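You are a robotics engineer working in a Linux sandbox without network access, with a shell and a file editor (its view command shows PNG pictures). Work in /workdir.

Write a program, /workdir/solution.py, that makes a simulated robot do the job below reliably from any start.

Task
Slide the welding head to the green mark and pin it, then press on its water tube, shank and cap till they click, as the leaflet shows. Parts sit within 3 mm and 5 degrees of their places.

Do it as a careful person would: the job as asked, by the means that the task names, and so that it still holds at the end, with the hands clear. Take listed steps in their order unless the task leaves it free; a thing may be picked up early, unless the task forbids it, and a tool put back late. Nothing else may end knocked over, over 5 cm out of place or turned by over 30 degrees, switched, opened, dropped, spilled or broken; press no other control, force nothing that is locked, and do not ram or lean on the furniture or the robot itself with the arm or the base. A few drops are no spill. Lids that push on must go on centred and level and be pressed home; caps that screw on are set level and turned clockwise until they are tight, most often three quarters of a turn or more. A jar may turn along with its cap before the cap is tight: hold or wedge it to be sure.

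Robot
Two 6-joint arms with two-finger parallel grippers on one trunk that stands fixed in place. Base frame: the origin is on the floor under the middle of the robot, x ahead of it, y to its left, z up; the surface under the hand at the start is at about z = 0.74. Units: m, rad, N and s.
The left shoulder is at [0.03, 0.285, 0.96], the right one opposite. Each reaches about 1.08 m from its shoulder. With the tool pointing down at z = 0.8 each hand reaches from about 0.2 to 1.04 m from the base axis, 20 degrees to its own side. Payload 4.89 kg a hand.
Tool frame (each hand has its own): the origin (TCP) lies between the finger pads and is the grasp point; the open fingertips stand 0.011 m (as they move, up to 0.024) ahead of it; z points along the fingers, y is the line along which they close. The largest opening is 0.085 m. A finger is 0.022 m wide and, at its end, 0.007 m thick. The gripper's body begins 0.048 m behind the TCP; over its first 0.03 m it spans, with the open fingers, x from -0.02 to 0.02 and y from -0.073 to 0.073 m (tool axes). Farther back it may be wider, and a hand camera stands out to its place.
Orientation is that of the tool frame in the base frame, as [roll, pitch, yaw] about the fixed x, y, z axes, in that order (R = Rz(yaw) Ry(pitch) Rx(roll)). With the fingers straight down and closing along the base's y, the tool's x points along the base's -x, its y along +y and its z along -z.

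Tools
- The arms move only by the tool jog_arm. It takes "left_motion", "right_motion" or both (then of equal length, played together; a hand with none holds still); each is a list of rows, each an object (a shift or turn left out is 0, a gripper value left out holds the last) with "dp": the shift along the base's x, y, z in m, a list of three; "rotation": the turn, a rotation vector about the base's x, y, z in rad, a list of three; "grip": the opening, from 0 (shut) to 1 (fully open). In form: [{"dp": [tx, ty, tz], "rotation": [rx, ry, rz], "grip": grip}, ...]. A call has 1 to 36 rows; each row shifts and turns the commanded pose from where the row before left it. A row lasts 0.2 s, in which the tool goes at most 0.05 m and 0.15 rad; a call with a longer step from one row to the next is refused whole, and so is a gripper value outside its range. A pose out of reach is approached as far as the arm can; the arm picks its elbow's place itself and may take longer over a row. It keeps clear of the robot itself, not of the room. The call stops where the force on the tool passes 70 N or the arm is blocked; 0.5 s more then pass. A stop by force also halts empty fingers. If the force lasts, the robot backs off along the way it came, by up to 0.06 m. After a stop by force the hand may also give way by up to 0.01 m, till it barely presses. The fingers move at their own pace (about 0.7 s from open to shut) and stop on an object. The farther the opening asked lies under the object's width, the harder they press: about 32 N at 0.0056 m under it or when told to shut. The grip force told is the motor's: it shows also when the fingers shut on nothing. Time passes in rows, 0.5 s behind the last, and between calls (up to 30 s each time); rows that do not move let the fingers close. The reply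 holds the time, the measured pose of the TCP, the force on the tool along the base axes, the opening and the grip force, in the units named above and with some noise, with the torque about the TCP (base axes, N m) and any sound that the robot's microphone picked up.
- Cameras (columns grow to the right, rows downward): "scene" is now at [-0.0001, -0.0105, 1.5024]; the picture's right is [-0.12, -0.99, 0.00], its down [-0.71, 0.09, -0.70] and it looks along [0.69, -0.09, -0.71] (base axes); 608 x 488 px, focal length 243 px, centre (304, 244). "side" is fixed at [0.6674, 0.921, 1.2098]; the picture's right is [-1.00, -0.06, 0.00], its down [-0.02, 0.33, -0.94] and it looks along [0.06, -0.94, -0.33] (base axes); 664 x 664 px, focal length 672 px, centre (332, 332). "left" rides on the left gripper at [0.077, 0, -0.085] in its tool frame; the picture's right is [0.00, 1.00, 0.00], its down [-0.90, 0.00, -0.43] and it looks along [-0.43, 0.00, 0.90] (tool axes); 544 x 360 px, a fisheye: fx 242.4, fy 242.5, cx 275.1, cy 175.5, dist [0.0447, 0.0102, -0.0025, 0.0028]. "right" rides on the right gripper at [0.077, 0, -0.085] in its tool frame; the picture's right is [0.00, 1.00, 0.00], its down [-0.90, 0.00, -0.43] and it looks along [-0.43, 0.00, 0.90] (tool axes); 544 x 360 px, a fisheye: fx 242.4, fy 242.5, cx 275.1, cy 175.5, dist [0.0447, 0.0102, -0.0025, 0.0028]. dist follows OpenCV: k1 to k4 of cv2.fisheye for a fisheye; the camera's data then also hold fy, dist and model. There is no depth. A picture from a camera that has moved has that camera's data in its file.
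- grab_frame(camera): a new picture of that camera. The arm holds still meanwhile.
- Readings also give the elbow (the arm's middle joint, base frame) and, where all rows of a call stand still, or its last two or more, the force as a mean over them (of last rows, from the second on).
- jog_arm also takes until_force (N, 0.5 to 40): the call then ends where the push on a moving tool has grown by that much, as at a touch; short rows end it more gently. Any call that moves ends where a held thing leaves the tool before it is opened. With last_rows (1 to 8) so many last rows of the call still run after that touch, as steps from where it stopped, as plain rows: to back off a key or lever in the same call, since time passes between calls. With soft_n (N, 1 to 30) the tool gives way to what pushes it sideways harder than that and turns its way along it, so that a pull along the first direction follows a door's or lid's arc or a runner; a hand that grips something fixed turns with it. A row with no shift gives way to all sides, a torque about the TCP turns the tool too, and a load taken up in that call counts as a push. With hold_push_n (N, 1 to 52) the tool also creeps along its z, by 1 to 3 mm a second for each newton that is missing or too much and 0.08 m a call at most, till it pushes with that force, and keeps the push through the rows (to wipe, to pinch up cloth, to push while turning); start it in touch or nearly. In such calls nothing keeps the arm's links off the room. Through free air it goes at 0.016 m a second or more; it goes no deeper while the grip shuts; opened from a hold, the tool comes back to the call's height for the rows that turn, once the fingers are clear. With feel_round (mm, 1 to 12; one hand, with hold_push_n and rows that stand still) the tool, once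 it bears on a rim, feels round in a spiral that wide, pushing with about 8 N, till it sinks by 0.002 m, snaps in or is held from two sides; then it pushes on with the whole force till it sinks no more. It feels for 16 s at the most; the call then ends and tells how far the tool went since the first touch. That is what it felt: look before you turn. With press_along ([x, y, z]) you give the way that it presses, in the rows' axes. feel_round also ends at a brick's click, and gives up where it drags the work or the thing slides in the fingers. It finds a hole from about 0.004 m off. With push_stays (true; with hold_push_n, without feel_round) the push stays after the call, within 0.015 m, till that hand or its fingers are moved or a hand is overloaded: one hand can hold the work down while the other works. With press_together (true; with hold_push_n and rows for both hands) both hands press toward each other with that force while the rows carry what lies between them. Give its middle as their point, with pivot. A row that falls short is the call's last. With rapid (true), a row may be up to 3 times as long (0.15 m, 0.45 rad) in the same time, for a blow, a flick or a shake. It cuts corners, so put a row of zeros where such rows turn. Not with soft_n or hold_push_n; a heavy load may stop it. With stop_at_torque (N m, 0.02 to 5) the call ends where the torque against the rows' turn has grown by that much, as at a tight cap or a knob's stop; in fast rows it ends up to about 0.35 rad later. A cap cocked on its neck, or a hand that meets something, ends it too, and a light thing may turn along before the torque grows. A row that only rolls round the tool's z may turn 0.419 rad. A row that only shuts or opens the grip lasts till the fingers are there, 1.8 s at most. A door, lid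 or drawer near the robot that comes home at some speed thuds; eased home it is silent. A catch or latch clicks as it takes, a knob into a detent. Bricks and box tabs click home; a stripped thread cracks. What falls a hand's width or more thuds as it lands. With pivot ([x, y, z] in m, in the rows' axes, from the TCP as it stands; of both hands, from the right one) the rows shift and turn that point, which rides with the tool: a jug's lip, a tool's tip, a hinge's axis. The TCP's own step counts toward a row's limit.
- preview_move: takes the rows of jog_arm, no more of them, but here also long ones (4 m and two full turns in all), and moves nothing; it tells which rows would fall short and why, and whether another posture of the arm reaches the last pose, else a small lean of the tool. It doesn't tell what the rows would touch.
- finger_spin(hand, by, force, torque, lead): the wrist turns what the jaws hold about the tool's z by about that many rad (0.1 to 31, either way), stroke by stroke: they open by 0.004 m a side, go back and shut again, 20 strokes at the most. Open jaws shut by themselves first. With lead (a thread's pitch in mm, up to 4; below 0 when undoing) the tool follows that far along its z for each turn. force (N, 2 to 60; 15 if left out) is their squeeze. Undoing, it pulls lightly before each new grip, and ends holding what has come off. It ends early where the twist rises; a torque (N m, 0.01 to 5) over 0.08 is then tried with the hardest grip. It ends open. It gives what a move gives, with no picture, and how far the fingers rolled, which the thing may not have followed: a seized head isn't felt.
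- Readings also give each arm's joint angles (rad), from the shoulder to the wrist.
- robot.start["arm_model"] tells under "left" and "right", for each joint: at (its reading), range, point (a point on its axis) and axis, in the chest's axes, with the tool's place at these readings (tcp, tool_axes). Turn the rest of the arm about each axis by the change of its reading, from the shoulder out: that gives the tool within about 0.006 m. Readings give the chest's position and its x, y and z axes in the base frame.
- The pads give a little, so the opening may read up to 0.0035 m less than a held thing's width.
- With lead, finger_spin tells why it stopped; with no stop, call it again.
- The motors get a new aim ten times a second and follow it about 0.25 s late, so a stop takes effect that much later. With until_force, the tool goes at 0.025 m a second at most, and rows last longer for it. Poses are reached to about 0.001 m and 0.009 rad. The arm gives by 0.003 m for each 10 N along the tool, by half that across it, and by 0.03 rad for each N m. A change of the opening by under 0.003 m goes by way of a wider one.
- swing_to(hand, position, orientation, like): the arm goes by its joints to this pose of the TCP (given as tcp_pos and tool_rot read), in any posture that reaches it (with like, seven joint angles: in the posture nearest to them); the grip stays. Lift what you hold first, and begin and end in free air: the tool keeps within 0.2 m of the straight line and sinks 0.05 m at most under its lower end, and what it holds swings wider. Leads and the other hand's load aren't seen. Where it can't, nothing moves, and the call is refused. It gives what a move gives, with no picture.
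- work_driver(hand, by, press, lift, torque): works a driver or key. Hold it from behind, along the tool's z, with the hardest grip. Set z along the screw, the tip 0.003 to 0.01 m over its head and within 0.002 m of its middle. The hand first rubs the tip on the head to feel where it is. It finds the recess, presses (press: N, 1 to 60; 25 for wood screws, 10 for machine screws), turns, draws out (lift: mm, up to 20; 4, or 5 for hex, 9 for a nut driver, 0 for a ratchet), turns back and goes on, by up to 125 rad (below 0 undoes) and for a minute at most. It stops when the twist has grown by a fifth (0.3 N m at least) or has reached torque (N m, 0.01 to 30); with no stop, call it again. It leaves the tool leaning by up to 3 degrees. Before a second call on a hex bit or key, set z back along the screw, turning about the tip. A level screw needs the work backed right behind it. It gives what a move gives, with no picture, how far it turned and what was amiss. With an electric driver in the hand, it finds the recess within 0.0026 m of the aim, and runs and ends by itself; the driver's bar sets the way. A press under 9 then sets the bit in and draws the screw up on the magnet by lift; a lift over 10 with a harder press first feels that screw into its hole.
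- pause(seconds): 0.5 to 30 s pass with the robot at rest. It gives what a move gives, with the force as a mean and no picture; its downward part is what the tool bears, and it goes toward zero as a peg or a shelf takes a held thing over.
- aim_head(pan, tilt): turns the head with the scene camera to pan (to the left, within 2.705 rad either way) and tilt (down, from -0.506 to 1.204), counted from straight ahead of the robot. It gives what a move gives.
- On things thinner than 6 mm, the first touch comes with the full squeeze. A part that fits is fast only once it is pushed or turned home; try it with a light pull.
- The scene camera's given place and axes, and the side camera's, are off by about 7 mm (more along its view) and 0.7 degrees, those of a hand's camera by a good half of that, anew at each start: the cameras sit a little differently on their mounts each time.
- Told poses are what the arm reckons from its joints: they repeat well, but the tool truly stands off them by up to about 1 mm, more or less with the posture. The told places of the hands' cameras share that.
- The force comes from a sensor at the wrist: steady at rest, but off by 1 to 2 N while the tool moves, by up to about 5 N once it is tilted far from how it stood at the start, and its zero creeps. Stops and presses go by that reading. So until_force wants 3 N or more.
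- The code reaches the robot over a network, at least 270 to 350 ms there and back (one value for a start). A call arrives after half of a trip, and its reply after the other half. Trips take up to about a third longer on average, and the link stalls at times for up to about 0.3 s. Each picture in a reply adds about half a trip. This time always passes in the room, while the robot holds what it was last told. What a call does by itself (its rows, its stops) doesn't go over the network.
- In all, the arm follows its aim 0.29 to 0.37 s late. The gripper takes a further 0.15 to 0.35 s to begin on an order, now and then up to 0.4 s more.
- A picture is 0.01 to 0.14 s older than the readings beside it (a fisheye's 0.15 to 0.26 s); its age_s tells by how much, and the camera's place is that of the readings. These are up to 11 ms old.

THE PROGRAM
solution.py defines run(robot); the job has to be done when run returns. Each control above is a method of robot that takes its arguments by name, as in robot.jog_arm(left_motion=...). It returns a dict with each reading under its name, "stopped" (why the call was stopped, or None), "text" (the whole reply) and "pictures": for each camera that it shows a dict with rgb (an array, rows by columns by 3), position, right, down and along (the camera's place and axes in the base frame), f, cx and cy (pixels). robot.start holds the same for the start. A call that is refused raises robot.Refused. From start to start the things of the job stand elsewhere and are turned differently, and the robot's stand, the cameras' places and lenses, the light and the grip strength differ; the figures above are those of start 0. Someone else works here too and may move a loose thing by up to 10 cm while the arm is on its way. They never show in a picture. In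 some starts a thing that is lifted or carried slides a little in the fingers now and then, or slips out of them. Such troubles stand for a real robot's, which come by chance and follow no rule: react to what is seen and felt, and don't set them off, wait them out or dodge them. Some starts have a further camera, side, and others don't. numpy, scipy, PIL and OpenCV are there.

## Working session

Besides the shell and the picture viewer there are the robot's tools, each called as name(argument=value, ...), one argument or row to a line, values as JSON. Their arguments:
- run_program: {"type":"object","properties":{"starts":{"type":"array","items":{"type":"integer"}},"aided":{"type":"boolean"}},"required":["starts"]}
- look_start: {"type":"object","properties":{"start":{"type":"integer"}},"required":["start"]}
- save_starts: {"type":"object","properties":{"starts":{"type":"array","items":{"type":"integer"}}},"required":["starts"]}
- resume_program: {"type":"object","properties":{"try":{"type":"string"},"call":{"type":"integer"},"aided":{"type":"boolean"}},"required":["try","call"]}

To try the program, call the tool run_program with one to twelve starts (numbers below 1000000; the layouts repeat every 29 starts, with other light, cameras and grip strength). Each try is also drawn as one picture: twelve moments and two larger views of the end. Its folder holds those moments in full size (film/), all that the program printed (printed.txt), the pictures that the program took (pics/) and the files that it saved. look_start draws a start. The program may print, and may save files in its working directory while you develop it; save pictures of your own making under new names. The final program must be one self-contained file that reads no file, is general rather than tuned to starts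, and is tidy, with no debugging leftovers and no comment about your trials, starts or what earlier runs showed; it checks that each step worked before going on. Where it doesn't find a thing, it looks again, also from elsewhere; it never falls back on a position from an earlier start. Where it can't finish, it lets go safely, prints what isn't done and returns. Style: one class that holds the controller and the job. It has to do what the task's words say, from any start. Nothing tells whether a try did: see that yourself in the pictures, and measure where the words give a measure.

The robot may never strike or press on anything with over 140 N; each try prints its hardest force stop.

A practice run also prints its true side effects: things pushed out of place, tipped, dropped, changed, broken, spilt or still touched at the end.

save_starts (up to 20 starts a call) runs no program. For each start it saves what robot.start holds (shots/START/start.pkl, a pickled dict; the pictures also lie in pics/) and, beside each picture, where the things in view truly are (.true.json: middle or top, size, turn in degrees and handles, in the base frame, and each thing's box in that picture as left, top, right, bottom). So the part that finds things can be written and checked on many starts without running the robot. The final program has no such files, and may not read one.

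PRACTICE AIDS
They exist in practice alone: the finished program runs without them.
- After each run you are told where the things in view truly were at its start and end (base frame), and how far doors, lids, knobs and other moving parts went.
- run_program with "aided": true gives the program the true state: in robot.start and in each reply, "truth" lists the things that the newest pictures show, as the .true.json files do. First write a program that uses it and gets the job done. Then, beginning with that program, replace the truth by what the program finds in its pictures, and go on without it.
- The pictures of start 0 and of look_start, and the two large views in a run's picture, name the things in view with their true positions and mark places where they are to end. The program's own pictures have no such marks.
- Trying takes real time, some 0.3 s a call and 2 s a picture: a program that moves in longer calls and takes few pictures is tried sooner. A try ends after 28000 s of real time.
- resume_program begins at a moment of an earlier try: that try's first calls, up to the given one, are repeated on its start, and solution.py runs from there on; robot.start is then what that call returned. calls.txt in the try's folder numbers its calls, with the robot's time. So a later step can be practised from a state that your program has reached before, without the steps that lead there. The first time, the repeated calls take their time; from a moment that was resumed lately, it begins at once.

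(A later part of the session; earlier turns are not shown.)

```bash
cd /workdir; sed -n 330,720p dev/job.py
```

```text
    def distances(points, solids):
        """Distance from each point to the nearest solid, below 0 inside one."""
        nearest = np.full(len(points), np.inf)
        for centre, axes, half, is_round in solids:
            local = np.abs((points - centre) @ axes)
            beyond = local - half
            if is_round:
                beyond = np.column_stack([np.hypot(local[:, 0], local[:, 1]) - half[0], beyond[:, 2]])
            distance = np.linalg.norm(np.maximum(beyond, 0), axis=1) + np.minimum(beyond.max(axis=1), 0)
            nearest = np.minimum(nearest, distance)
        return nearest

    def clearance(self, poses, hand, solids, floor=None):
        """Least gap between the right arm with these hand spheres and the solids; -inf where out of reach."""
        spheres = []
        for pose in poses:
            arm = self.arm_spheres(pose)
            if arm is None:
                return -np.inf
            spheres += [arm, np.column_stack([pose[:3] + hand[:, :3] @ self.attitude(*pose[3:]).T, hand[:, 3]])]
        spheres = np.vstack(spheres)
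        gaps = self.distances(spheres[:, :3], solids)
        heights = spheres[:, 2] - (self.bench if floor is None else floor)
        bulky = spheres[:, 3] > 0.006
        gaps = np.minimum(gaps, heights if floor is not None else np.where(bulky, heights, np.inf))
        return (gaps - spheres[:, 3]).min()

    def overlap(self, name, foot, axis, solids):
        """How deep a part in this pose would run into the solids or the bench."""
        spheres = self.part_spheres(name, foot, axis)
        gaps = np.minimum(self.distances(spheres[:, :3], solids), spheres[:, 2] - self.bench)
        return max((spheres[:, 3] - gaps).max(), 0)

    def in_sight(self, eye, point, solids):
        line = np.linspace(point + 0.012 * self.unit(eye - point), eye, 80)
        return self.distances(line, solids).min() > -0.001

    def crossing(self, start, goal, hand):
        """Waypoints up from one pose and across to over another, clear of everything known; None if there are none."""
        solids = self.fixed_solids() + self.loose_solids()
        solids += [wall for wall in self.walls() if self.clearance([start], hand, [wall], 0) > 0.012]
        detours = self.grid(np.arange(0, 0.3, 0.015), [0, 0.03, 0.07, 0.12], [0, 0.06, 0.12])
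        best = (0.004, None)
        for rise, back, left in detours[np.argsort(detours @ [1, 2.5, 3], kind="stable")]:
            height = max(start[2], goal[2]) + rise
            up, over = (self.within_reach(self.raised(pose, height - pose[2])) for pose in (start, goal))
            legs = [up, *(self.drawn_in(pose, back) + [0, left, 0, 0, 0] for pose in (up, over)), over]
            counts = [min(int(np.linalg.norm((end - begin) * [75, 75, 75, 12, 12])) + 1, 30)
                      for begin, end in zip(legs, legs[1:])]
            path = np.vstack([np.linspace(*leg) for leg in zip(legs, legs[1:], counts)])
            gap = self.clearance(path, hand, solids, self.bench + self.CLUTTER - 0.012)
            best = max(best, (gap, legs), key=lambda entry: entry[0])
            if gap > 0.012 - 0.02 * (rise + 2.5 * back + 3 * left) and best[1] is not None:
                break
        return best[1]

    def travel(self, goal, opening=None):
        """Takes the right hand up, across and down to the goal; tells whether it got there."""
        start, hand = self.pose(), self.hand_spheres(self.opening())
        if opening is not None:
            hand = np.vstack([hand, self.hand_spheres(opening)])
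        if self.held:
            hand = np.vstack([hand, self.part_spheres(*self.held)])
        legs = self.crossing(start, goal, hand)
        if legs is None:
            return False
        speed = 0.03 if self.held else 0.045
        if opening is not None and legs[0][2] > start[2] + 0.002:
            self.move(legs[0], step=speed)
        poses = [self.pose(), *legs]
        legs = [pose for before, pose in zip(poses, legs)
                if min(np.abs(pose - before).max(), np.abs(pose - goal).max()) > 0.003]
        stopped = self.move(*legs, goal, step=speed, opening=opening)
        return not stopped and np.linalg.norm(self.pose()[:3] - goal[:3]) < 0.006

    def drawn_in(self, pose, way):
        return pose - np.r_[self.turn(self.bearing(pose))[:, 0] * way, 0, 0]

    def within_reach(self, pose):
        """The pose, drawn toward the shoulder by up to 8 cm if it lies too far out."""
        poses = (self.drawn_in(pose, way) for way in np.linspace(0, 0.08, 9))
        return next((near for near in poses if self.arm_spheres(near) is not None), pose)

    def look_at(self, target, heading, lean, distance):
        """A picture of the target from the free pose nearest to the one wished for, or None."""
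        hand, solids = self.hand_spheres(self.FULL_OPENING), self.obstacles()
        sight = [solid for solid in self.fixed_solids() if self.distances(target[None], [solid])[0] > 0.003]
        changes = self.grid(np.arange(-90, 91, 15), np.arange(-10, 41, 10), np.arange(0, 161, 20))
        tries = 0
        for turn, tilt, back in changes[np.argsort(np.abs(changes) @ [1, 1.5, 0.5], kind="stable")]:
            angles = heading + turn * DEG, lean + tilt * DEG
            axes = self.attitude(*angles)
            eye = target - axes @ self.camera_along * (distance + back * MM)
            pose = np.r_[eye - axes @ self.camera_place, angles]
            if (self.clearance([pose], hand, solids, self.bench + self.CLUTTER - 0.015) > 0.015
                    and self.in_sight(eye, target, sight)):
                if self.travel(pose, self.FULL_OPENING):
                    return self.take()
                tries += 1
                if tries == 4:
                    break
        return None

    # ---------------------------------------------------------------- pictures

    def take(self, camera="right"):
        return self.view(self.call("grab_frame", camera=camera)["pictures"][camera], camera)

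    def view(self, picture, camera):
        """A picture with its colours evened out on the bench's green and sorted into soft maps."""
        rgb = picture["rgb"].astype(np.float32)
        soft = cv2.GaussianBlur(rgb, (0, 0), 0.7)
        green = (soft[..., 1] > 0.535 * (soft[..., 0] + soft[..., 2])) & (soft.min(axis=2) > 45) & (soft[..., 1] < 250)
        green &= soft[..., 1] > 0.99 * np.maximum(soft[..., 0], soft[..., 2])
        if green.sum() > 2000:
            gain = (self.BENCH_COLOUR / np.median(soft[green], axis=0)).astype(np.float32)
            rgb, soft = rgb * gain, soft * gain
        r, g, b = np.moveaxis(soft, 2, 0)
        total = r + g + b + 25

        def ramp(value, low, high):
            return np.clip((value - low) / (high - low), 0, 1)

        warm, yellow = ramp((r - b) / total, 0.05, 0.16), (g - b) / np.maximum(r - b, 1)
        blue = ramp((b - r) / total, 0.09, 0.2)
        greenness = (2 * g - r - b) / total
        bench = ramp(greenness, 0.045, 0.095) * (1 - warm) * (1 - blue)
        plain = (1 - bench) * (1 - warm) * (1 - blue)
        maps = {"warm": warm, "blue": blue, "bench": bench, "steel": (1 - bench) * (1 - warm),
                "red": ramp((r - g) / total, 0.08, 0.24) * ramp(yellow, 0.3, 0.18),
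                "copper": warm * ramp(yellow, 0.17, 0.28) * ramp(yellow, 0.8, 0.64),
                "brass": warm * ramp(yellow, 0.52, 0.66), "mark": ramp(greenness, 0.14, 0.3) * (1 - warm),
                "pale": plain * ramp(total, 380, 470), "grey": plain * ramp(total, 130, 190) * ramp(total, 620, 520),
                "dark": (1 - warm) * ramp(total, 300, 200)}
        maps["hex"] = maps["copper"]
        left, _, right = np.linalg.svd(np.array([picture[key] for key in ("right", "down", "along")], float))
        view = SimpleNamespace(
            rgb=rgb, maps=maps, told=(np.array(picture["position"], float), left @ right), camera=camera,
            focal=np.array([picture["f"], picture.get("fy", picture["f"])]), tool=self.tool("right"),
            centre=np.array([picture["cx"], picture["cy"]]), dist=picture.get("dist"), screws={},
            free=(cv2.erode(soft.max(axis=2), np.ones((3, 3))) > 6).astype(np.float32))
        self.aim(view, self.mount if camera == "right" else np.zeros(6))
        if camera == "right":
            spheres = self.hand_spheres(self.opening())[:-2]
            centres = view.tool[0] + spheres[:, :3] @ view.tool[1].T
            radii = view.focal[0] * spheres[:, 3] / np.linalg.norm(centres - view.eye, axis=1)
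            for pixel, radius in zip(self.project(view, centres), radii):
                cv2.circle(view.free, tuple(int(v) for v in pixel), int(radius + 2), 0, -1)
        return view

    @staticmethod
    def aim(view, mount):
        eye, axes = view.told
        view.eye, view.axes = eye + mount[:3] @ axes, Rotation.from_rotvec(mount[3:]).as_matrix() @ axes

    @staticmethod
    def project(view, points):
        local = (points - view.eye) @ view.axes.T
        if view.dist is None:
            scale = 1 / np.maximum(local[..., 2], 1e-3)
        else:
            radius = np.hypot(local[..., 0], local[..., 1]) + 1e-9
            angle = np.minimum(np.arctan2(radius, local[..., 2]), 1.6)
            scale = angle * np.polyval([*view.dist[::-1], 1], angle ** 2) / radius
        return local[..., :2] * scale[..., None] * view.focal + view.centre

    @classmethod
    def rays(cls, view, pixels):
        flat = (np.asarray(pixels, float) - view.centre) / view.focal
        if view.dist is not None:
            angle = radius = np.linalg.norm(flat, axis=-1, keepdims=True) + 1e-9
            for _ in range(6):
                angle = radius / np.polyval([*view.dist[::-1], 1], angle ** 2)
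            flat = flat / radius * np.tan(np.minimum(angle, 1.5))
        return cls.unit(np.concatenate([flat, np.ones_like(flat[..., :1])], axis=-1) @ view.axes)

    def on_level(self, view, pixel, height):
        """Where the ray through a pixel meets a level plane, or None."""
        ray = self.rays(view, pixel)
        return view.eye + ray * (height - view.eye[2]) / ray[2] if ray[2] < -0.05 else None

    @staticmethod
    def sample(image, pixels):
        """Values between the pixels; 0 outside the picture."""
        flat = pixels.reshape(-1, 2).astype(np.float32)
        padded = np.vstack([flat, np.zeros((-len(flat) % 1024 or 1024, 2), np.float32)]).reshape(-1, 1024, 2)
        values = cv2.remap(image, padded, None, cv2.INTER_LINEAR, borderMode=cv2.BORDER_CONSTANT)
        return values.reshape(-1, *image.shape[2:])[:len(flat)].reshape(pixels.shape[:-1] + image.shape[2:])

    @staticmethod
    def blobs(mask, least):
        """Centres of the mask's patches, the largest first."""
        _, _, stats, centres = cv2.connectedComponentsWithStats(mask.astype(np.uint8))
        areas = stats[1:, cv2.CC_STAT_AREA]
        return [centres[1 + index] for index in np.argsort(-areas) if areas[index] >= least]

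    def edges(self, view, pixels, normals, window, inside=None):
        """The strongest edge across each pixel along its normal: (shift in pixels, strength)."""
        steps = np.arange(-window - 0.5, window + 0.51, 0.5)
        line = pixels[:, None] + normals[:, None] * steps[:, None]
        across = normals[:, None]
        change = self.sample(view.rgb, line + 0.75 * across) - self.sample(view.rgb, line - 0.75 * across)
        if inside is None:
            slope = vote = np.maximum(change.sum(axis=2), 0) / np.sqrt(3)
        else:
            slope = np.linalg.norm(change, axis=2)
            vote = slope * (0.2 + inside(line - 1.5 * across)) * (1.2 - inside(line + 1.5 * across))
        vote = vote * np.exp(-0.5 * (steps / (window + 1)) ** 2)
        rows = np.arange(len(pixels))
        best = vote[:, 1:-1].argmax(axis=1) + 1
        for _ in range(2):
            best = np.clip(best + np.argmax([slope[rows, best + k] for k in (-1, 0, 1)], axis=0) - 1, 1, len(steps) - 2)
        before, peak, after = (slope[rows, best + k] for k in (-1, 0, 1))
        shift = steps[best] + 0.25 * (after - before) / np.maximum(2 * peak - before - after, 1e-3)
        return shift, np.where(peak >= np.maximum(before, after), peak, 0)

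    # ---------------------------------------------------------------- slide, holder and leaflet

    def match(self, views, groups, frames):
        """How well coloured points (points in mm, colour) fit the views when set at each frame."""
        cos, sin = np.cos(frames[:, 3:]), np.sin(frames[:, 3:])
        scores = []
        for points, colour in groups:
            x, y, z = points.T * MM
            world = frames[:, None, :3] + np.stack([cos * x - sin * y, sin * x + cos * y, 0 * cos + z], axis=2)
            hits = seen = 0
            for view in views:
                pixels = self.project(view, world)
                hits = hits + self.sample(view.maps[colour] * view.free, pixels).sum(axis=1)
                seen = seen + self.sample(view.free, pixels).sum(axis=1)
            scores.append(hits / np.maximum(seen, 0.7 * len(points)))
        return np.mean(scores, axis=0)

    def best_frame(self, views, groups, guess, shift, turn, steps):
        """Searches on ever finer grids round a guess; returns (score, frame)."""
        shift_steps, turn_steps = steps
        for _ in range(5):
            along = np.linspace(-shift, shift, 2 * shift_steps + 1)
            frames = guess + self.grid(along, along, [0], np.linspace(-turn, turn, 2 * turn_steps + 1))
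            scores = np.concatenate([self.match(views, groups, frames[first:first + 3000])
                                     for first in range(0, len(frames), 3000)])
            guess = frames[scores > scores.max() - 1e-4].mean(axis=0) if shift < 0.02 else frames[scores.argmax()]
            shift, turn, shift_steps, turn_steps = 1.2 * shift / shift_steps, 1.2 * turn / turn_steps, 3, 3
        return scores.max(), guess

    def slide_groups(self, offset):
        ride = np.array([0, offset / MM, 0])
        ring = np.array([(16 * np.cos(a), 16 * np.sin(a), 81) for a in np.arange(8) * np.pi / 4])
        return [(np.vstack([self.grid([-33], range(-30, 31, 15), [39]), self.grid(range(-5, 36, 10), [-53, -40], [39])])
                 + ride, "blue"),
                (np.vstack([ring, self.grid([-6, 6], [30, 42, 54], [76])]) + ride, "warm"),
                (self.grid([48], [-9, 9], range(90, 150, 14)), "warm"),
                (np.vstack([self.grid([-62], range(-100, 250, 30), [8]), self.grid(range(-45, 46, 15), [-123], [8])]),
                 "pale"),
                (np.vstack([self.grid([-76], range(-120, 261, 38), [0]), self.grid(range(-60, 61, 20), [-141], [0])]),
                 "bench"),
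                (np.vstack([self.grid([-6, 6], [119, 131], [142]), self.grid([-28, 28], [102, 150], [108])]) + ride,
                 "dark")]

    def spot_slide(self, view):
        """Finds the slide by its colours in one view; returns (score, frame, carriage offset)."""
        best = (0, None, None)
        for pixel in self.blobs(view.maps["blue"] * view.free > 0.6, 25)[:8]:
            point = self.on_level(view, pixel, self.BENCH_Z + 0.04)
            if point is not None and 0.25 < point[0] < 1.25 and abs(point[1]) < 0.65:
                guess = np.array([point[0], point[1] - 0.04, self.BENCH_Z, 0])
                score, frame = self.best_frame([view], self.slide_groups(self.offset), guess, 0.09, 40 * DEG, (9, 5))
                best = max(best, (score, frame, self.offset), key=lambda found: found[0])
        if best[1] is not None:
            for offset in np.arange(-0.03, 0.081, 0.01):
                score, frame = self.best_frame([view], self.slide_groups(offset), best[1], 0.03, 4 * DEG, (5, 2))
                best = max(best, (score - 0.01, frame, offset), key=lambda found: found[0])
        return best

    def screw_points(self, slide, offset):
        return self.place(slide, self.SCREWS[:, :3] + np.outer(self.SCREWS[:, 4], [0, offset / MM, 0]))

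    def spot_screws(self, view, window):
        """Notes in the view the pixel of each dark screw head that shows within the window of its expected place."""
        circle = np.array([(np.cos(a), np.sin(a), 0) for a in np.arange(20) * np.pi / 10])
        shifts = self.grid(*[np.arange(-window, window + 0.1, 0.5)] * 2)
        grey, solids = view.rgb.mean(axis=2), self.obstacles()
        view.screws = {}
        for index, (centre, radius) in enumerate(zip(self.screw_points(self.slide, self.offset), self.SCREWS[:, 3])):
            pixel = self.project(view, centre)
            rim = self.project(view, centre + circle * radius * MM) - pixel
            if np.linalg.norm(rim, axis=1).min() < 1.6 or not self.in_sight(view.eye, centre, solids):
                continue
            inner, outer = (self.sample(grey, pixel + shifts[:, None] + rim * size) for size in (0.65, 1.45))
            scores = outer.mean(axis=1) - inner.mean(axis=1) - outer.std(axis=1) - inner.std(axis=1)
            found = pixel + shifts[scores.argmax()]
            if scores.max() < 20 or self.sample(view.free, found + 1.5 * rim).min() < 0.9:
                continue
            tangent = np.roll(rim, -1, axis=0) - np.roll(rim, 1, axis=0)
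            normals = self.unit(tangent[:, ::-1] * [1, -1])
            normals *= np.sign((normals * rim).sum())
            shift, strength = self.edges(view, found + rim, normals, 1.5)
            good = strength > 15
            if good.sum() >= 16:
                system = np.column_stack([normals, np.ones(len(rim))])[good]
                change = np.linalg.lstsq(system, shift[good], rcond=None)[0]
                if np.std(system @ change - shift[good]) < 0.35 and abs(change[2]) < 0.9:
                    view.screws[index] = found + change[:2]

    def fit_slide(self, views, calibrate):
        """Fits the slide and its carriage to the noted screws, and with calibrate the camera's seat on the hand too."""
        start = np.r_[np.zeros(6) if calibrate else self.mount, self.slide, self.offset]
        if calibrate:
            start[8] = self.BENCH_Z
            spread = np.r_[[4 * MM] * 3, [0.4 * DEG] * 3, 0.05, 0.05, 0.6 * MM, 5 * DEG, 0.02]
        else:
            spread = np.r_[[1e-6] * 6, 1.5 * MM, 1.5 * MM, 0.4 * MM, 0.05 * DEG, 0.02]

        def misses(change):
            values = start + change * spread
            points, errors = self.screw_points(values[6:10], values[10]), []
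            for view in views:
                self.aim(view, values[:6])
                errors += [self.project(view, points[index]) - pixel for index, pixel in view.screws.items()]
            return np.ravel(errors)

        def cost(change):
            errors = misses(change) / 0.3
            return np.r_[errors / (1 + (errors / 2) ** 2) ** 0.25, change]

        change = least_squares(cost, np.zeros(len(start)), x_scale="jac").x
        values, errors = start + change * spread, misses(change)
        self.mount, self.slide, self.offset = values[:6], values[6:10], values[10]
        return np.median(np.abs(errors)) if len(errors) else np.inf

    def spot_mark(self, views):
        """Where the green mark lies along the slide, or None."""
        patch = self.grid(np.arange(-8, 8.1, 0.5), np.arange(-40, 40.1, 0.5), [0])
        found = []
        for view in views:
            pixels = self.project(view, self.place(self.slide, patch + self.MARK))
            weights = self.sample(view.maps["mark"] * view.free, pixels)
            if weights.sum() > 120:
                found.append(weights @ patch[:, 1] / weights.sum() * MM)
        return np.median(found) if found else None

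    def spot_holder(self, views, guess, shift):
        length, width, height = self.HOLDER
        top = np.vstack([self.grid(np.linspace(4 - length, length - 4, 9), [4 - width, width - 4], [height]),
                         self.grid([4 - length, length - 4], [-10, 10], [height])])
        around = np.vstack([self.grid(np.linspace(-length, length, 7), [-width - 4, width + 4], [0, height]),
                            self.grid([-length - 4, length + 4], [-20, 0, 20], [0, height])])
        beyond = around[1::2] * [1.15, 1.43, 0.4]
        groups = [(top, "grey"), (top, "grey"), (around, "bench"), (beyond, "bench")]
        return self.best_frame(views, groups, np.r_[guess[:2], self.bench, 0], shift, 80 * DEG, (int(shift / 0.012), 4))

    def spot_leaflet(self, views):
        half = self.LEAFLET_WIDTH / 2
        rise = np.array([np.sin(self.LEAFLET_LEAN), 0, np.cos(self.LEAFLET_LEAN)])

        def face(across, up):
            return np.array([rise * h + [0, y, 0] for y in across for h in up])

        across = np.linspace(10 - half, half - 10, 12)
        groups = [(face(across, [7]), "pale"), (face([7 - half, half - 7], range(10, 130, 20)), "pale"),
                  (face(across[1:-1], [50, 110]), "pale"), (face(across, [-12]), "bench"),
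                  (face([-half - 14, half + 14], range(0, 100, 20)), "bench")]
        guess = np.r_[self.place(self.slide, [220, 200, 0]), self.slide[3]]
        return self.best_frame(views, groups, guess, 0.18, 30 * DEG, (12, 6))

    # ---------------------------------------------------------------- parts in pictures

    def limb(self, name, foot, axis, eye, spacing=2.0):
        """The part's outline as seen from the eye: points, outward normals and their colours."""
        outline = self.PARTS[name].outline
        height, radius = np.array([row[:2] for row in outline], float).T * MM
        level = (eye - foot) @ axis
        toward = eye - foot - level * axis
        distance = np.linalg.norm(toward) + 1e-9
        basis = np.array([toward / distance, np.cross(axis, toward / distance), axis])
        local_eye = np.array([distance, 0, level])
        outward, upward = self.unit(np.column_stack([np.diff(height), -np.diff(radius)])).T
        points, normals, colours = [], [], []
        for k in range(len(outline) - 1):
            cos = (outward[k] * radius[k] - upward[k] * (level - height[k])) / (outward[k] * distance + 1e-12)
            if abs(cos) < 1:
                count = max(1, int((height[k + 1] - height[k]) / (spacing * MM)))
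                for share, sin in product((np.arange(count) + 0.5) / count, np.sqrt(1 - cos ** 2) * np.array([-1, 1])):
                    r, h = (values[k] + share * (values[k + 1] - values[k]) for values in (radius, height))
                    points.append((r * cos, r * sin, h))
                    normals.append((outward[k] * cos, outward[k] * sin, upward[k]))
                    colours.append(outline[k][2])
            if k > 0 and outward[k - 1] * upward[k] > upward[k - 1] * outward[k]:
                count = max(8, int(2 * np.pi * radius[k] / (spacing * MM)))
                angles = (np.arange(count) + 0.5) * 2 * np.pi / count
                radial = np.column_stack([np.cos(angles), np.sin(angles), 0 * angles])
```

```bash
cd /workdir; sed -n 720,1130p dev/job.py
```

```text
                radial = np.column_stack([np.cos(angles), np.sin(angles), 0 * angles])
                ring = radial * radius[k] + UP * height[k]
                faces = [radial * outward[j] + UP * upward[j] for j in (k - 1, k)]
                lower, upper = ((face * (local_eye - ring)).sum(axis=1) for face in faces)
                rim = lower * upper < 0
                points += list(ring[rim])
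                normals += list(self.unit(faces[0] * np.abs(upper)[:, None] + faces[1] * np.abs(lower)[:, None])[rim])
                colours += [outline[k][2]] * rim.sum()
        points, normals = np.array(points), np.array(normals)
        beside = points + 0.8 * MM * normals
        ray = beside[:, None] + self.unit(local_eye - beside)[:, None] * np.arange(-0.08, 0.08, 0.002)[:, None]
        solid = np.interp(ray[..., 2], height[1:-1], radius[1:-1], left=-1, right=-1)
        bare = ~(np.hypot(ray[..., 0], ray[..., 1]) < solid).any(axis=1)
        return foot + points[bare] @ basis, normals[bare] @ basis, np.array(colours)[bare]

    def colour_at(self, view, colours, pixels):
        values = np.zeros(pixels.shape[:-1], np.float32)
        for colour in set(colours):
            values[colours == colour] = self.sample(view.maps[colour], pixels[colours == colour])
        return values

    def open_to_view(self, view, name):
        """How far each pixel sees, up to 1 m; 0 on the gripper and on the slide's own warm colours."""
        rows, columns = view.free.shape
        rays = self.rays(view, np.dstack(np.meshgrid(np.arange(0.5, columns, 2), np.arange(0.5, rows, 2))))
        sight = np.ones(rays.shape[:2])
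        for centre, axes, half, _ in self.blocks():
            origin, along = (view.eye - centre) @ axes, rays @ axes + 1e-12
            near, far = ((side * np.sign(along) * half - origin) / along for side in (-1, 1))
            near, far = near.max(axis=2), far.min(axis=2)
            sight = np.where((0 < near) & (near < far), np.minimum(sight, near + 0.002), sight)
        mask = view.free * cv2.resize(sight.astype(np.float32), (columns, rows), interpolation=cv2.INTER_NEAREST)
        corners = self.grid([-1, 0, 1], [-1, 0, 1], np.linspace(-1, 1, 5))
        warm = self.slide_solids(["post", "socket", "arm", "housing"] + ["hoses"] * (name == "pin"))
        warm += self.fitted_solids()
        for centre, axes, half, is_round in warm:
            local = corners.copy()
            if is_round:
                local[:, :2] = 1.08 * self.unit(local[:, :2])
            self.blank(mask, view, centre + (local * (half + 1.5 * MM)) @ axes.T)
        return mask

    def blank(self, mask, view, points):
        cv2.fillConvexPoly(mask, cv2.convexHull(np.round(self.project(view, points)).astype(np.int32)), 0)

    def likeness(self, name, foot, axis, views, masks, shifts=np.zeros((1, 3))):
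        """For each shift of the pose, how well the part's outline parts its colour from the rest, from 0 to 1."""
        hits, seen, most = 0, 0, 0
        for view, mask in zip(views, masks):
            if np.abs(self.project(view, foot) - view.centre).max() > 330:
                continue
            points, normals, colours = self.limb(name, foot, axis, view.eye, 3.0)
            shown = points[:, 2] > self.hidden_up_to(name, foot, axis)
            points, normals, colours = points[shown, None] + shifts, normals[shown, None], colours[shown]
            gap = min(1.8 * np.linalg.norm(foot - view.eye) / view.focal[0], 2.5 * MM)
            inner, outer = (self.project(view, points + side * gap * normals) for side in (-1, 1.3))
            sight = np.minimum(self.sample(mask, inner), self.sample(mask, outer))
            worth = np.where(colours == "steel", 0.4, 1)
            weight = (sight > np.linalg.norm(points - view.eye, axis=2)) * worth[:, None]
            contrast = self.colour_at(view, colours, inner) - self.colour_at(view, colours, outer)
            whole = worth.sum() + 1e-6
            hits, seen = hits + (weight * contrast).sum(axis=0) / whole, seen + weight.sum(axis=0) / whole
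            most = np.maximum(most, weight.sum(axis=0) / whole)
        return np.zeros(len(shifts)) + hits / np.maximum(seen, 1e-6) * np.minimum(most / 0.75, 1)

    def in_holder(self, foot, axis):
        if self.holder is None or abs(axis[2]) < 0.6:
            return False
        local = (foot - self.holder[:3]) @ self.turn(self.holder[3]) / MM
        return abs(local[0]) < self.HOLDER[0] and abs(local[1]) < 16 and local[2] < self.HOLDER[2] - 5

    def on_seat(self, name, foot, axis):
        shift = foot - self.seat(name)
        return axis[2] > 0.7 and np.linalg.norm(shift[:2]) < 0.012 and abs(shift[2]) < 0.02

    def hidden_up_to(self, name, foot, axis):
        """The height up to which a part is sunk in its seat or in the holder."""
        if self.on_seat(name, foot, axis):
            return self.seat(name)[2] + self.PARTS[name].sunk * MM
        return self.bench + (self.HOLDER[2] + 4) * MM if self.in_holder(foot, axis) else -np.inf

    def support(self, point):
        """The height of whatever a part would rest on at this point."""
        tops = [centre[2] + half[2] for centre, axes, half, is_round in self.fixed_solids() if axes[2, 2] > 0.99
                and self.distances(np.r_[point[:2], centre[2]][None], [(centre, axes, half, is_round)])[0] < 0]
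        return max([self.bench] + tops)

    def rest_height(self, name, tilt):
        """How high the part's middle is over the surface that it rests on."""
        part = self.PARTS[name]
        return max(radius * (0.9 if colour == "hex" else 1) * np.sin(tilt) - (height - part.middle) * np.cos(tilt)
                   for height, radius, colour in part.outline) * MM

    def resting_poses(self, name, view, pixel):
        """Ways the part could stand or lie with its coloured middle on the ray through the pixel."""
        part = self.PARTS[name]
        length, middle = part.outline[-1][0] * MM, part.middle * MM
        stances = [(self.direction(heading * DEG, tilt * DEG), self.rest_height(name, tilt * DEG))
                   for tilt in part.rests for heading in range(0, 360, 15 if 0 < tilt < 180 else 360)]
        poses, supports = [], {}
        for level in self.bench + np.array([0, 8, 22, 25, 39.5]) * MM:
            for axis, height in stances:
                point = self.on_level(view, pixel, level + height)
                if point is not None:
                    if (level, height) not in supports:
                        supports[level, height] = [self.support(point + shift) for shift in
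                                                   self.grid([-0.006, 0.006], [-0.006, 0.006], [0])]
                    if np.abs(np.array(supports[level, height]) - level).min() < 0.002:
                        poses.append((point - middle * axis, axis))
        floor = self.bench + self.HOLDER_FLOOR * MM
        point = self.on_level(view, pixel, floor + max(middle, (length + 0.019) / 2))
        if point is not None and self.in_holder(np.r_[point[:2], floor], UP):
            poses.append((np.r_[point[:2], floor], UP))
        return poses

    def masks_for(self, name, views):
        """Where in each view a loose part is to be looked for."""
        masks = [self.open_to_view(view, name) for view in views]
        if name == "cap" and "shank" in self.loose:
            for view, mask in zip(views, masks):
                points, normals, _ = self.limb("shank", *self.loose["shank"], view.eye)
                self.blank(mask, view, points + 1.5 * MM * normals)
        return masks

    def patches(self, name, view, mask, near):
        """Centres of the patches that have the part's colour and about its size."""
        part, solids, pixels = self.PARTS[name], self.fixed_solids(), []
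        size = np.sqrt(part.width * min(part.outline[-1][0], 30)) * MM
        for pixel in self.blobs(view.maps[part.colour] * (mask > 0) > 0.4, 6)[:25]:
            point = self.on_level(view, pixel, self.bench + 0.03)
            if point is None or not self.on_bench(point) or np.linalg.norm(point - view.eye) > 0.7:
                continue
            if near is not None and np.linalg.norm((point - near)[:2]) > 0.16:
                continue
            span = int(1.5 * size * view.focal[0] / np.linalg.norm(point - view.eye)) + 1
            column, row = np.round(pixel).astype(int)
            patch = view.maps[part.colour][max(row - span, 0):row + span + 1, max(column - span, 0):column + span + 1]
            over = self.on_level(view, pixel, point[2] + 0.02)
            if patch.sum() > 0.06 * span ** 2 and self.in_sight(view.eye, over, solids):
                pixels.append(pixel)
        return pixels

    def judged(self, name, foot, axis, views, masks, give):
        """A guessed pose refined and scored, lower where it runs into the bench or a block: (score, foot, axis)."""
        (foot, axis), share = self.refine_part(name, foot, axis, views, masks, give)
        score = self.likeness(name, foot, axis, views, masks)[0] + 0.4 * (share - 0.8) + 0.05 * (axis[2] > 0.98)
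        if self.hidden_up_to(name, foot, axis) < self.bench:
            score -= 0.05 * max(self.overlap(name, foot, axis, self.blocks()) / MM - 3, 0)
        return score, foot, axis

    def spot_part(self, name, views, near=None):
        """Poses in which a loose part may stand or lie in these views, as (score, foot, axis), the best first."""
        masks = self.masks_for(name, views)
        reach = np.linspace(-1, 1, 7) * np.clip(self.PARTS[name].outline[-1][0] * 0.15, 4, 9) * MM
        shifts, guesses, found = self.grid(reach, reach, [0]), [], []
        for view, mask in zip(views, masks):
            for pixel in self.patches(name, view, mask, near):
                for foot, axis in self.resting_poses(name, view, pixel):
                    scores = self.likeness(name, foot, axis, [view], [mask], shifts)
                    guesses.append((scores.max() + 0.1 * (axis[2] > 0.9), foot + shifts[scores.argmax()], axis))
        for _, foot, axis in sorted(guesses, key=lambda entry: -entry[0])[:10]:
            foot = foot + shifts[self.likeness(name, foot, axis, views, masks, shifts).argmax()]
            found.append(self.judged(name, foot, axis, views, masks, give=1))
        return sorted((entry for entry in found if entry[0] > 0.42), key=lambda entry: -entry[0])

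    def lumps(self, name, views, masks, near):
        """Centres of the two largest lumps of space round a place that have the part's colour from several sides."""
        steps, votes = np.arange(-0.09, 0.091, 0.002), 0
        cells = np.stack(np.meshgrid(near[0] + steps, near[1] + steps, self.bench + np.arange(0.002, 0.11, 0.002)), -1)
        for view, mask in zip(views, masks):
            pixels = self.project(view, cells)
            seen = self.sample(mask, pixels) > np.linalg.norm(cells - view.eye, axis=-1)
            votes = votes + seen * np.where(self.sample(view.maps[self.PARTS[name].colour], pixels) > 0.3, 1, -1)
        weights = np.where(votes >= 2, votes, 0) ** 2
        labels, count = ndimage.label(ndimage.binary_dilation(weights))
        sums = ndimage.sum(weights, labels, range(1, count + 1))
        return [np.average(cells[labels == index + 1], axis=0, weights=weights[labels == index + 1])
                for index in np.argsort(-sums)[:2] if sums[index] > 100]

    def spot_propped(self, name, views, near):
        """Like spot_part, from two views or more, for a part that leans on something at any height and slope."""
        part, masks, guesses = self.PARTS[name], self.masks_for(name, views), []
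        local = self.grid([-2.5, 0, 2.5], [-2.5, 0, 2.5], np.linspace(-0.24, 0.24, 9) * part.outline[-1][0]) * MM
        for point in self.lumps(name, views, masks, near):
            for heading, tilt in self.grid(range(0, 360, 12), range(6, 91 if name == "tube" else 175, 12)) * DEG:
                axis = self.direction(heading, tilt)
                foot, shifts = point - part.middle * MM * axis, local @ self.frame_along(axis).T
                scores = self.likeness(name, foot, axis, views, masks, shifts)
                guesses.append((scores.max(), foot + shifts[scores.argmax()], axis))
        best = sorted(guesses, key=lambda entry: -entry[0])[:8]
        found = [self.judged(name, foot, axis, views, masks, give=4) for _, foot, axis in best]
        return [(score - 0.1, foot, axis) for score, foot, axis in found if score > 0.5]

    def on_bench(self, point):
        x, y, _ = (point - self.slide[:3]) @ self.turn(self.slide[3])
        return abs(x) < 0.55 and abs(y) < 0.75 and point[0] > 0.2

    def fit_outline(self, name, pose_of, count, views, masks, windows):
        """Fits a pose, a function of count numbers of unit spread, to the part's edges; returns (pose, share found)."""
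        values, share = np.zeros(count + 1), 0.0
        for window in windows:
            foot, axis = pose_of(values)
            marks, total = [], 1e-6
            for view, mask in zip(views, masks):
                points, normals, colours = self.limb(name, foot, axis, view.eye)
                pixels = self.project(view, points)
                across = self.unit(self.project(view, points + 0.5 * MM * normals) - pixels)
                shift, strength = self.edges(view, pixels, across, window,
                                             lambda line: self.colour_at(view, colours, line))
                usable = (colours != "hex") & (self.sample(mask, pixels) > np.linalg.norm(points - view.eye, axis=1))
                usable &= points[:, 2] > self.hidden_up_to(name, foot, axis)
                good = usable & (strength > np.where(colours == "steel", 28, 14))
                total += (usable & (good | (colours != "steel"))).sum()
                weight = np.minimum(strength / 40, 1) * np.where(colours == "steel", 0.5, 1)
                marks.append((view, (points - foot)[good], (pixels + shift[:, None] * across)[good], across[good],
                              weight[good]))

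            def misses(trial):
                new_foot, new_axis = pose_of(trial)
                turn = Rotation.from_rotvec(np.cross(axis, new_axis)).as_matrix()
                return np.concatenate([((self.project(view, new_foot + local @ turn.T) - edge) * across).sum(axis=1)
                                       for view, local, edge, across, _ in marks]) + 0.25 * trial[-1]

            def cost(trial):
                errors = misses(trial) / (0.3 * window)
                return np.r_[errors / (1 + errors ** 2) ** 0.35 * weights * 0.3 * window / 0.6, trial]

            weights = np.concatenate([mark[-1] for mark in marks])
            if len(weights) < 8:
                return pose_of(values), 0.0
            values = least_squares(cost, values, max_nfev=12).x
            share = np.exp(-0.5 * misses(values) ** 2).sum() / total
        return pose_of(values), share

    def refine_part(self, name, foot, axis, views, masks, give):
        """Fits a resting part; give is how uncertain its height and slope are: (pose, share of its edges found)."""
        if abs(axis[2]) > 0.98:
            lean = (2.5 * give if self.in_holder(foot, axis) else 0.1) * DEG
            pivot, rise, turns = 0.0, 0.3 * MM, np.array([[1.0, 0, 0], [0, 1, 0]]) * lean
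        else:
            slope = self.unit(np.cross(UP, axis)) * 3 * give * DEG
            pivot, rise, turns = self.PARTS[name].middle * MM, give * MM, np.array([UP * 10 * DEG, slope])

        def pose_of(values):
            new_axis = Rotation.from_rotvec(values[3:5] @ turns).apply(axis)
            return foot + pivot * (axis - new_axis) + values[:3] * [5 * MM, 5 * MM, rise], new_axis

        return self.fit_outline(name, pose_of, 5, views, masks, (4, 2.5, 1.5))

    def agreement(self, name, foot, axis, views, masks):
        """The likeness that the part reaches in two views at least, or in the only one."""
        scores = sorted(self.likeness(name, foot, axis, [view], [mask])[0] for view, mask in zip(views, masks))
        return scores[-2:][0]

    def fit_in_hand(self, view, slid, spread):
        """Fits the held part from a guess of how far it slid; spread is (along, across, tilt): (foot, axis, share)."""
        (name, foot, axis), (tcp, axes) = self.held, view.tool
        length = self.PARTS[name].outline[-1][0] * MM
        pivot = foot + axis * np.clip(([0, 0, 0.012] - foot) @ axis, 0, 0.6 * length if name == "cap" else length)
        along, across, tilt = np.multiply(spread, [MM, MM, DEG])

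        def pose_of(values):
            turn = Rotation.from_rotvec([values[4] * 0.4 * DEG, values[3] * tilt, 0])
            shift = (values[0] * along - slid * MM) * axis + values[1] * across * np.cross(axis, [0, 1, 0])
            new_foot = pivot + turn.apply(foot + shift - pivot) + [0, values[2] * 0.6 * MM, 0]
            return tcp + axes @ new_foot, axes @ turn.apply(axis)

        windows = (3, 1.5) if along < MM else (6, 3, 1.5)
        (new_foot, new_axis), share = self.fit_outline(name, pose_of, 5, [view], [view.free], windows)
        return (new_foot - tcp) @ axes, self.unit(new_axis @ axes * [1, 0, 1]), share

    # ---------------------------------------------------------------- looking round

    def find_slide(self):
        """Finds the slide from afar, then measures it and the right camera's seat on the hand from close by."""
        pictures = self.robot.start["pictures"]
        views = [self.view(pictures[camera], camera) for camera in ("scene", "left", "right") if camera in pictures]
        self.park_left()
        score, frame, offset = max((self.spot_slide(view) for view in views), key=lambda found: found[0])
        for pan in (0.0, -0.5, 0.5):
            if score < 0.7:
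                self.call("aim_head", pan=pan, tilt=0.8)
                views.append(self.take("scene"))
                score, frame, offset = max((score, frame, offset), self.spot_slide(views[-1]), key=lambda f: f[0])
        self.require(score > 0.5, "the welding head was not found")
        self.slide, self.offset = frame, offset
        self.update_leaflet(views)
        views, error = [], np.inf
        for heading, lean, distance in ((0, 0, 0.32), (70, 5, 0.25), (-45, 10, 0.25), (20, 25, 0.22), (100, 10, 0.27),
                                        (-20, 0, 0.27), (45, 15, 0.27)):
            view = self.look_at(self.on_head([-10, 0, 83]), self.slide[3] + heading * DEG, lean * DEG, distance)
            if view is None:
                continue
            if not views:
                score, frame, offset = self.spot_slide(view)
                if score > 0.55 and np.linalg.norm((frame - self.slide)[:2]) < 0.1:
                    self.slide, self.offset = frame, offset
            views.append(view)
            error = self.calibrate(views)
            self.update_leaflet(views)
            if sum(len(view.screws) > 1 for view in views) >= 4 and error < 0.4:
                return views
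        self.require(error < 0.6 and sum(len(view.screws) for view in views) > 8, "the slide could not be measured")
        return views

    def calibrate(self, views):
        for window in (14, 6, 2.5):
            self.guess_offset(views)
            for view in views:
                self.spot_screws(view, window)
            error = self.fit_slide(views, calibrate=True)
        return error

    def guess_offset(self, views):
        if not any(index > 3 for view in views for index in view.screws):
            offsets = np.arange(-0.04, 0.09, 0.002)
            scores = [self.match(views, self.slide_groups(offset), self.slide[None])[0] for offset in offsets]
            self.offset = offsets[np.argmax(scores)]

    def measure_slide(self, view):
        """Measures the slide and its carriage anew in one view; tells whether both showed."""
        before = self.slide, self.offset
        for window in (6, 2.5):
            self.spot_screws(view, window)
            self.slide, self.offset = before
            error = self.fit_slide([view], calibrate=False)
        if error < 0.5 and len(view.screws) > 2 and min(view.screws) < 4 <= max(view.screws):
            return True
        self.slide, self.offset = before
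        return False

    def update_leaflet(self, views):
        score, frame = self.spot_leaflet(views)
        if score > 0.6:
            self.leaflet = frame

    def update_holder(self, views, place):
        """Finds the holder near a place, or forgets one that is no longer there."""
        if self.holder is not None and np.linalg.norm((self.holder[:3] - place)[:2]) < 0.15:
            place = self.holder[:3]
        elif self.holder is not None:
            return
        score, frame = self.spot_holder(views, place, 0.13)
        if score > 0.7:
            self.holder = frame

    def search_places(self):
        """Places that together show the whole bench, those beside the slide's free end first."""
        return self.place(self.slide, [(-110, -220, 0), (130, -220, 0), (-170, -20, 0), (190, -60, 0), (0, -420, 0),
                                       (270, -330, 0), (-230, -400, 0), (-170, 230, 0), (0, 420, 0), (120, 180, 0)])

    def overview(self, place, lean=5):
        return self.look_at(place, self.bearing(place), lean * DEG, 0.38 if lean > 0 else 0.3)

    def survey(self, views):
        """Notes where the holder and the parts seem to be."""
        places = self.search_places()[:2]
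        wide = [view for view in map(self.overview, places) if view is not None]
        score, frame = self.spot_holder(wide + views[:1], places.mean(axis=0), 0.3)
        if score > 0.7:
            self.holder = frame
        for name in self.PARTS:
            found = self.spot_part(name, wide + views[:2])
            if found:
                self.loose[name] = found[0][1:]

    def best_pose(self, name, views, place, propped):
        """The likeliest pose of a loose part round a place, as (score from 0 to 2, foot, axis), or None."""
        masks, found = self.masks_for(name, views), []
        for spot in (self.spot_part, self.spot_propped)[:1 + propped]:
            if all(entry[0] < self.PLAIN for entry in found):
                for score, foot, axis in spot(name, views, place):
                    agreement = self.agreement(name, foot, axis, views, masks)
                    found += [(score + agreement, foot, axis)] if agreement > 0.5 else []
        return max(found, key=lambda entry: entry[0], default=None)

    def inspect(self, name, place):
        """Notes all that stands round a place, from more sides unless the part plainly stands there."""
        views, best = [], None
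        for sides in (((-35, 12), (35, 12)), ((0, -25), (80, -10), (-80, -10))):
            more = [self.look_at(place, self.bearing(place) + turn * DEG, lean * DEG, 0.23) for turn, lean in sides]
            propped = bool(views)
            views += [view for view in more if view is not None]
            if views:
                self.update_holder(views, place)
                best = self.best_pose(name, views, place, propped)
            if best and best[0] > self.PLAIN and best[2][2] > 0.98:
                break
        self.loose.pop(name, None)
        for other in self.missing() if views else ():
            found = best if other == name else self.best_pose(other, views, place, False)
            if found:
                _, foot, axis = found
                backward = other == "tube" and axis[2] < 0.7 and axis[:2] @ self.tube_points[:2] < 0
                self.loose[other] = self.reverse(other, foot, axis) if backward else (foot, axis)
        return name in self.loose

    def reverse(self, name, foot, axis):
        return foot + axis * self.PARTS[name].outline[-1][0] * MM, -axis

    def middle(self, name, foot, axis):
        return foot + axis * self.PARTS[name].middle * MM

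    def confirm(self, name, place):
        """Inspects a place, and again where the part shows well away from it."""
        for _ in range(3):
            if not self.inspect(name, place):
                return False
            place, before = self.middle(name, *self.loose[name]), place
            if np.linalg.norm(place - before) < 0.06:
                break
```

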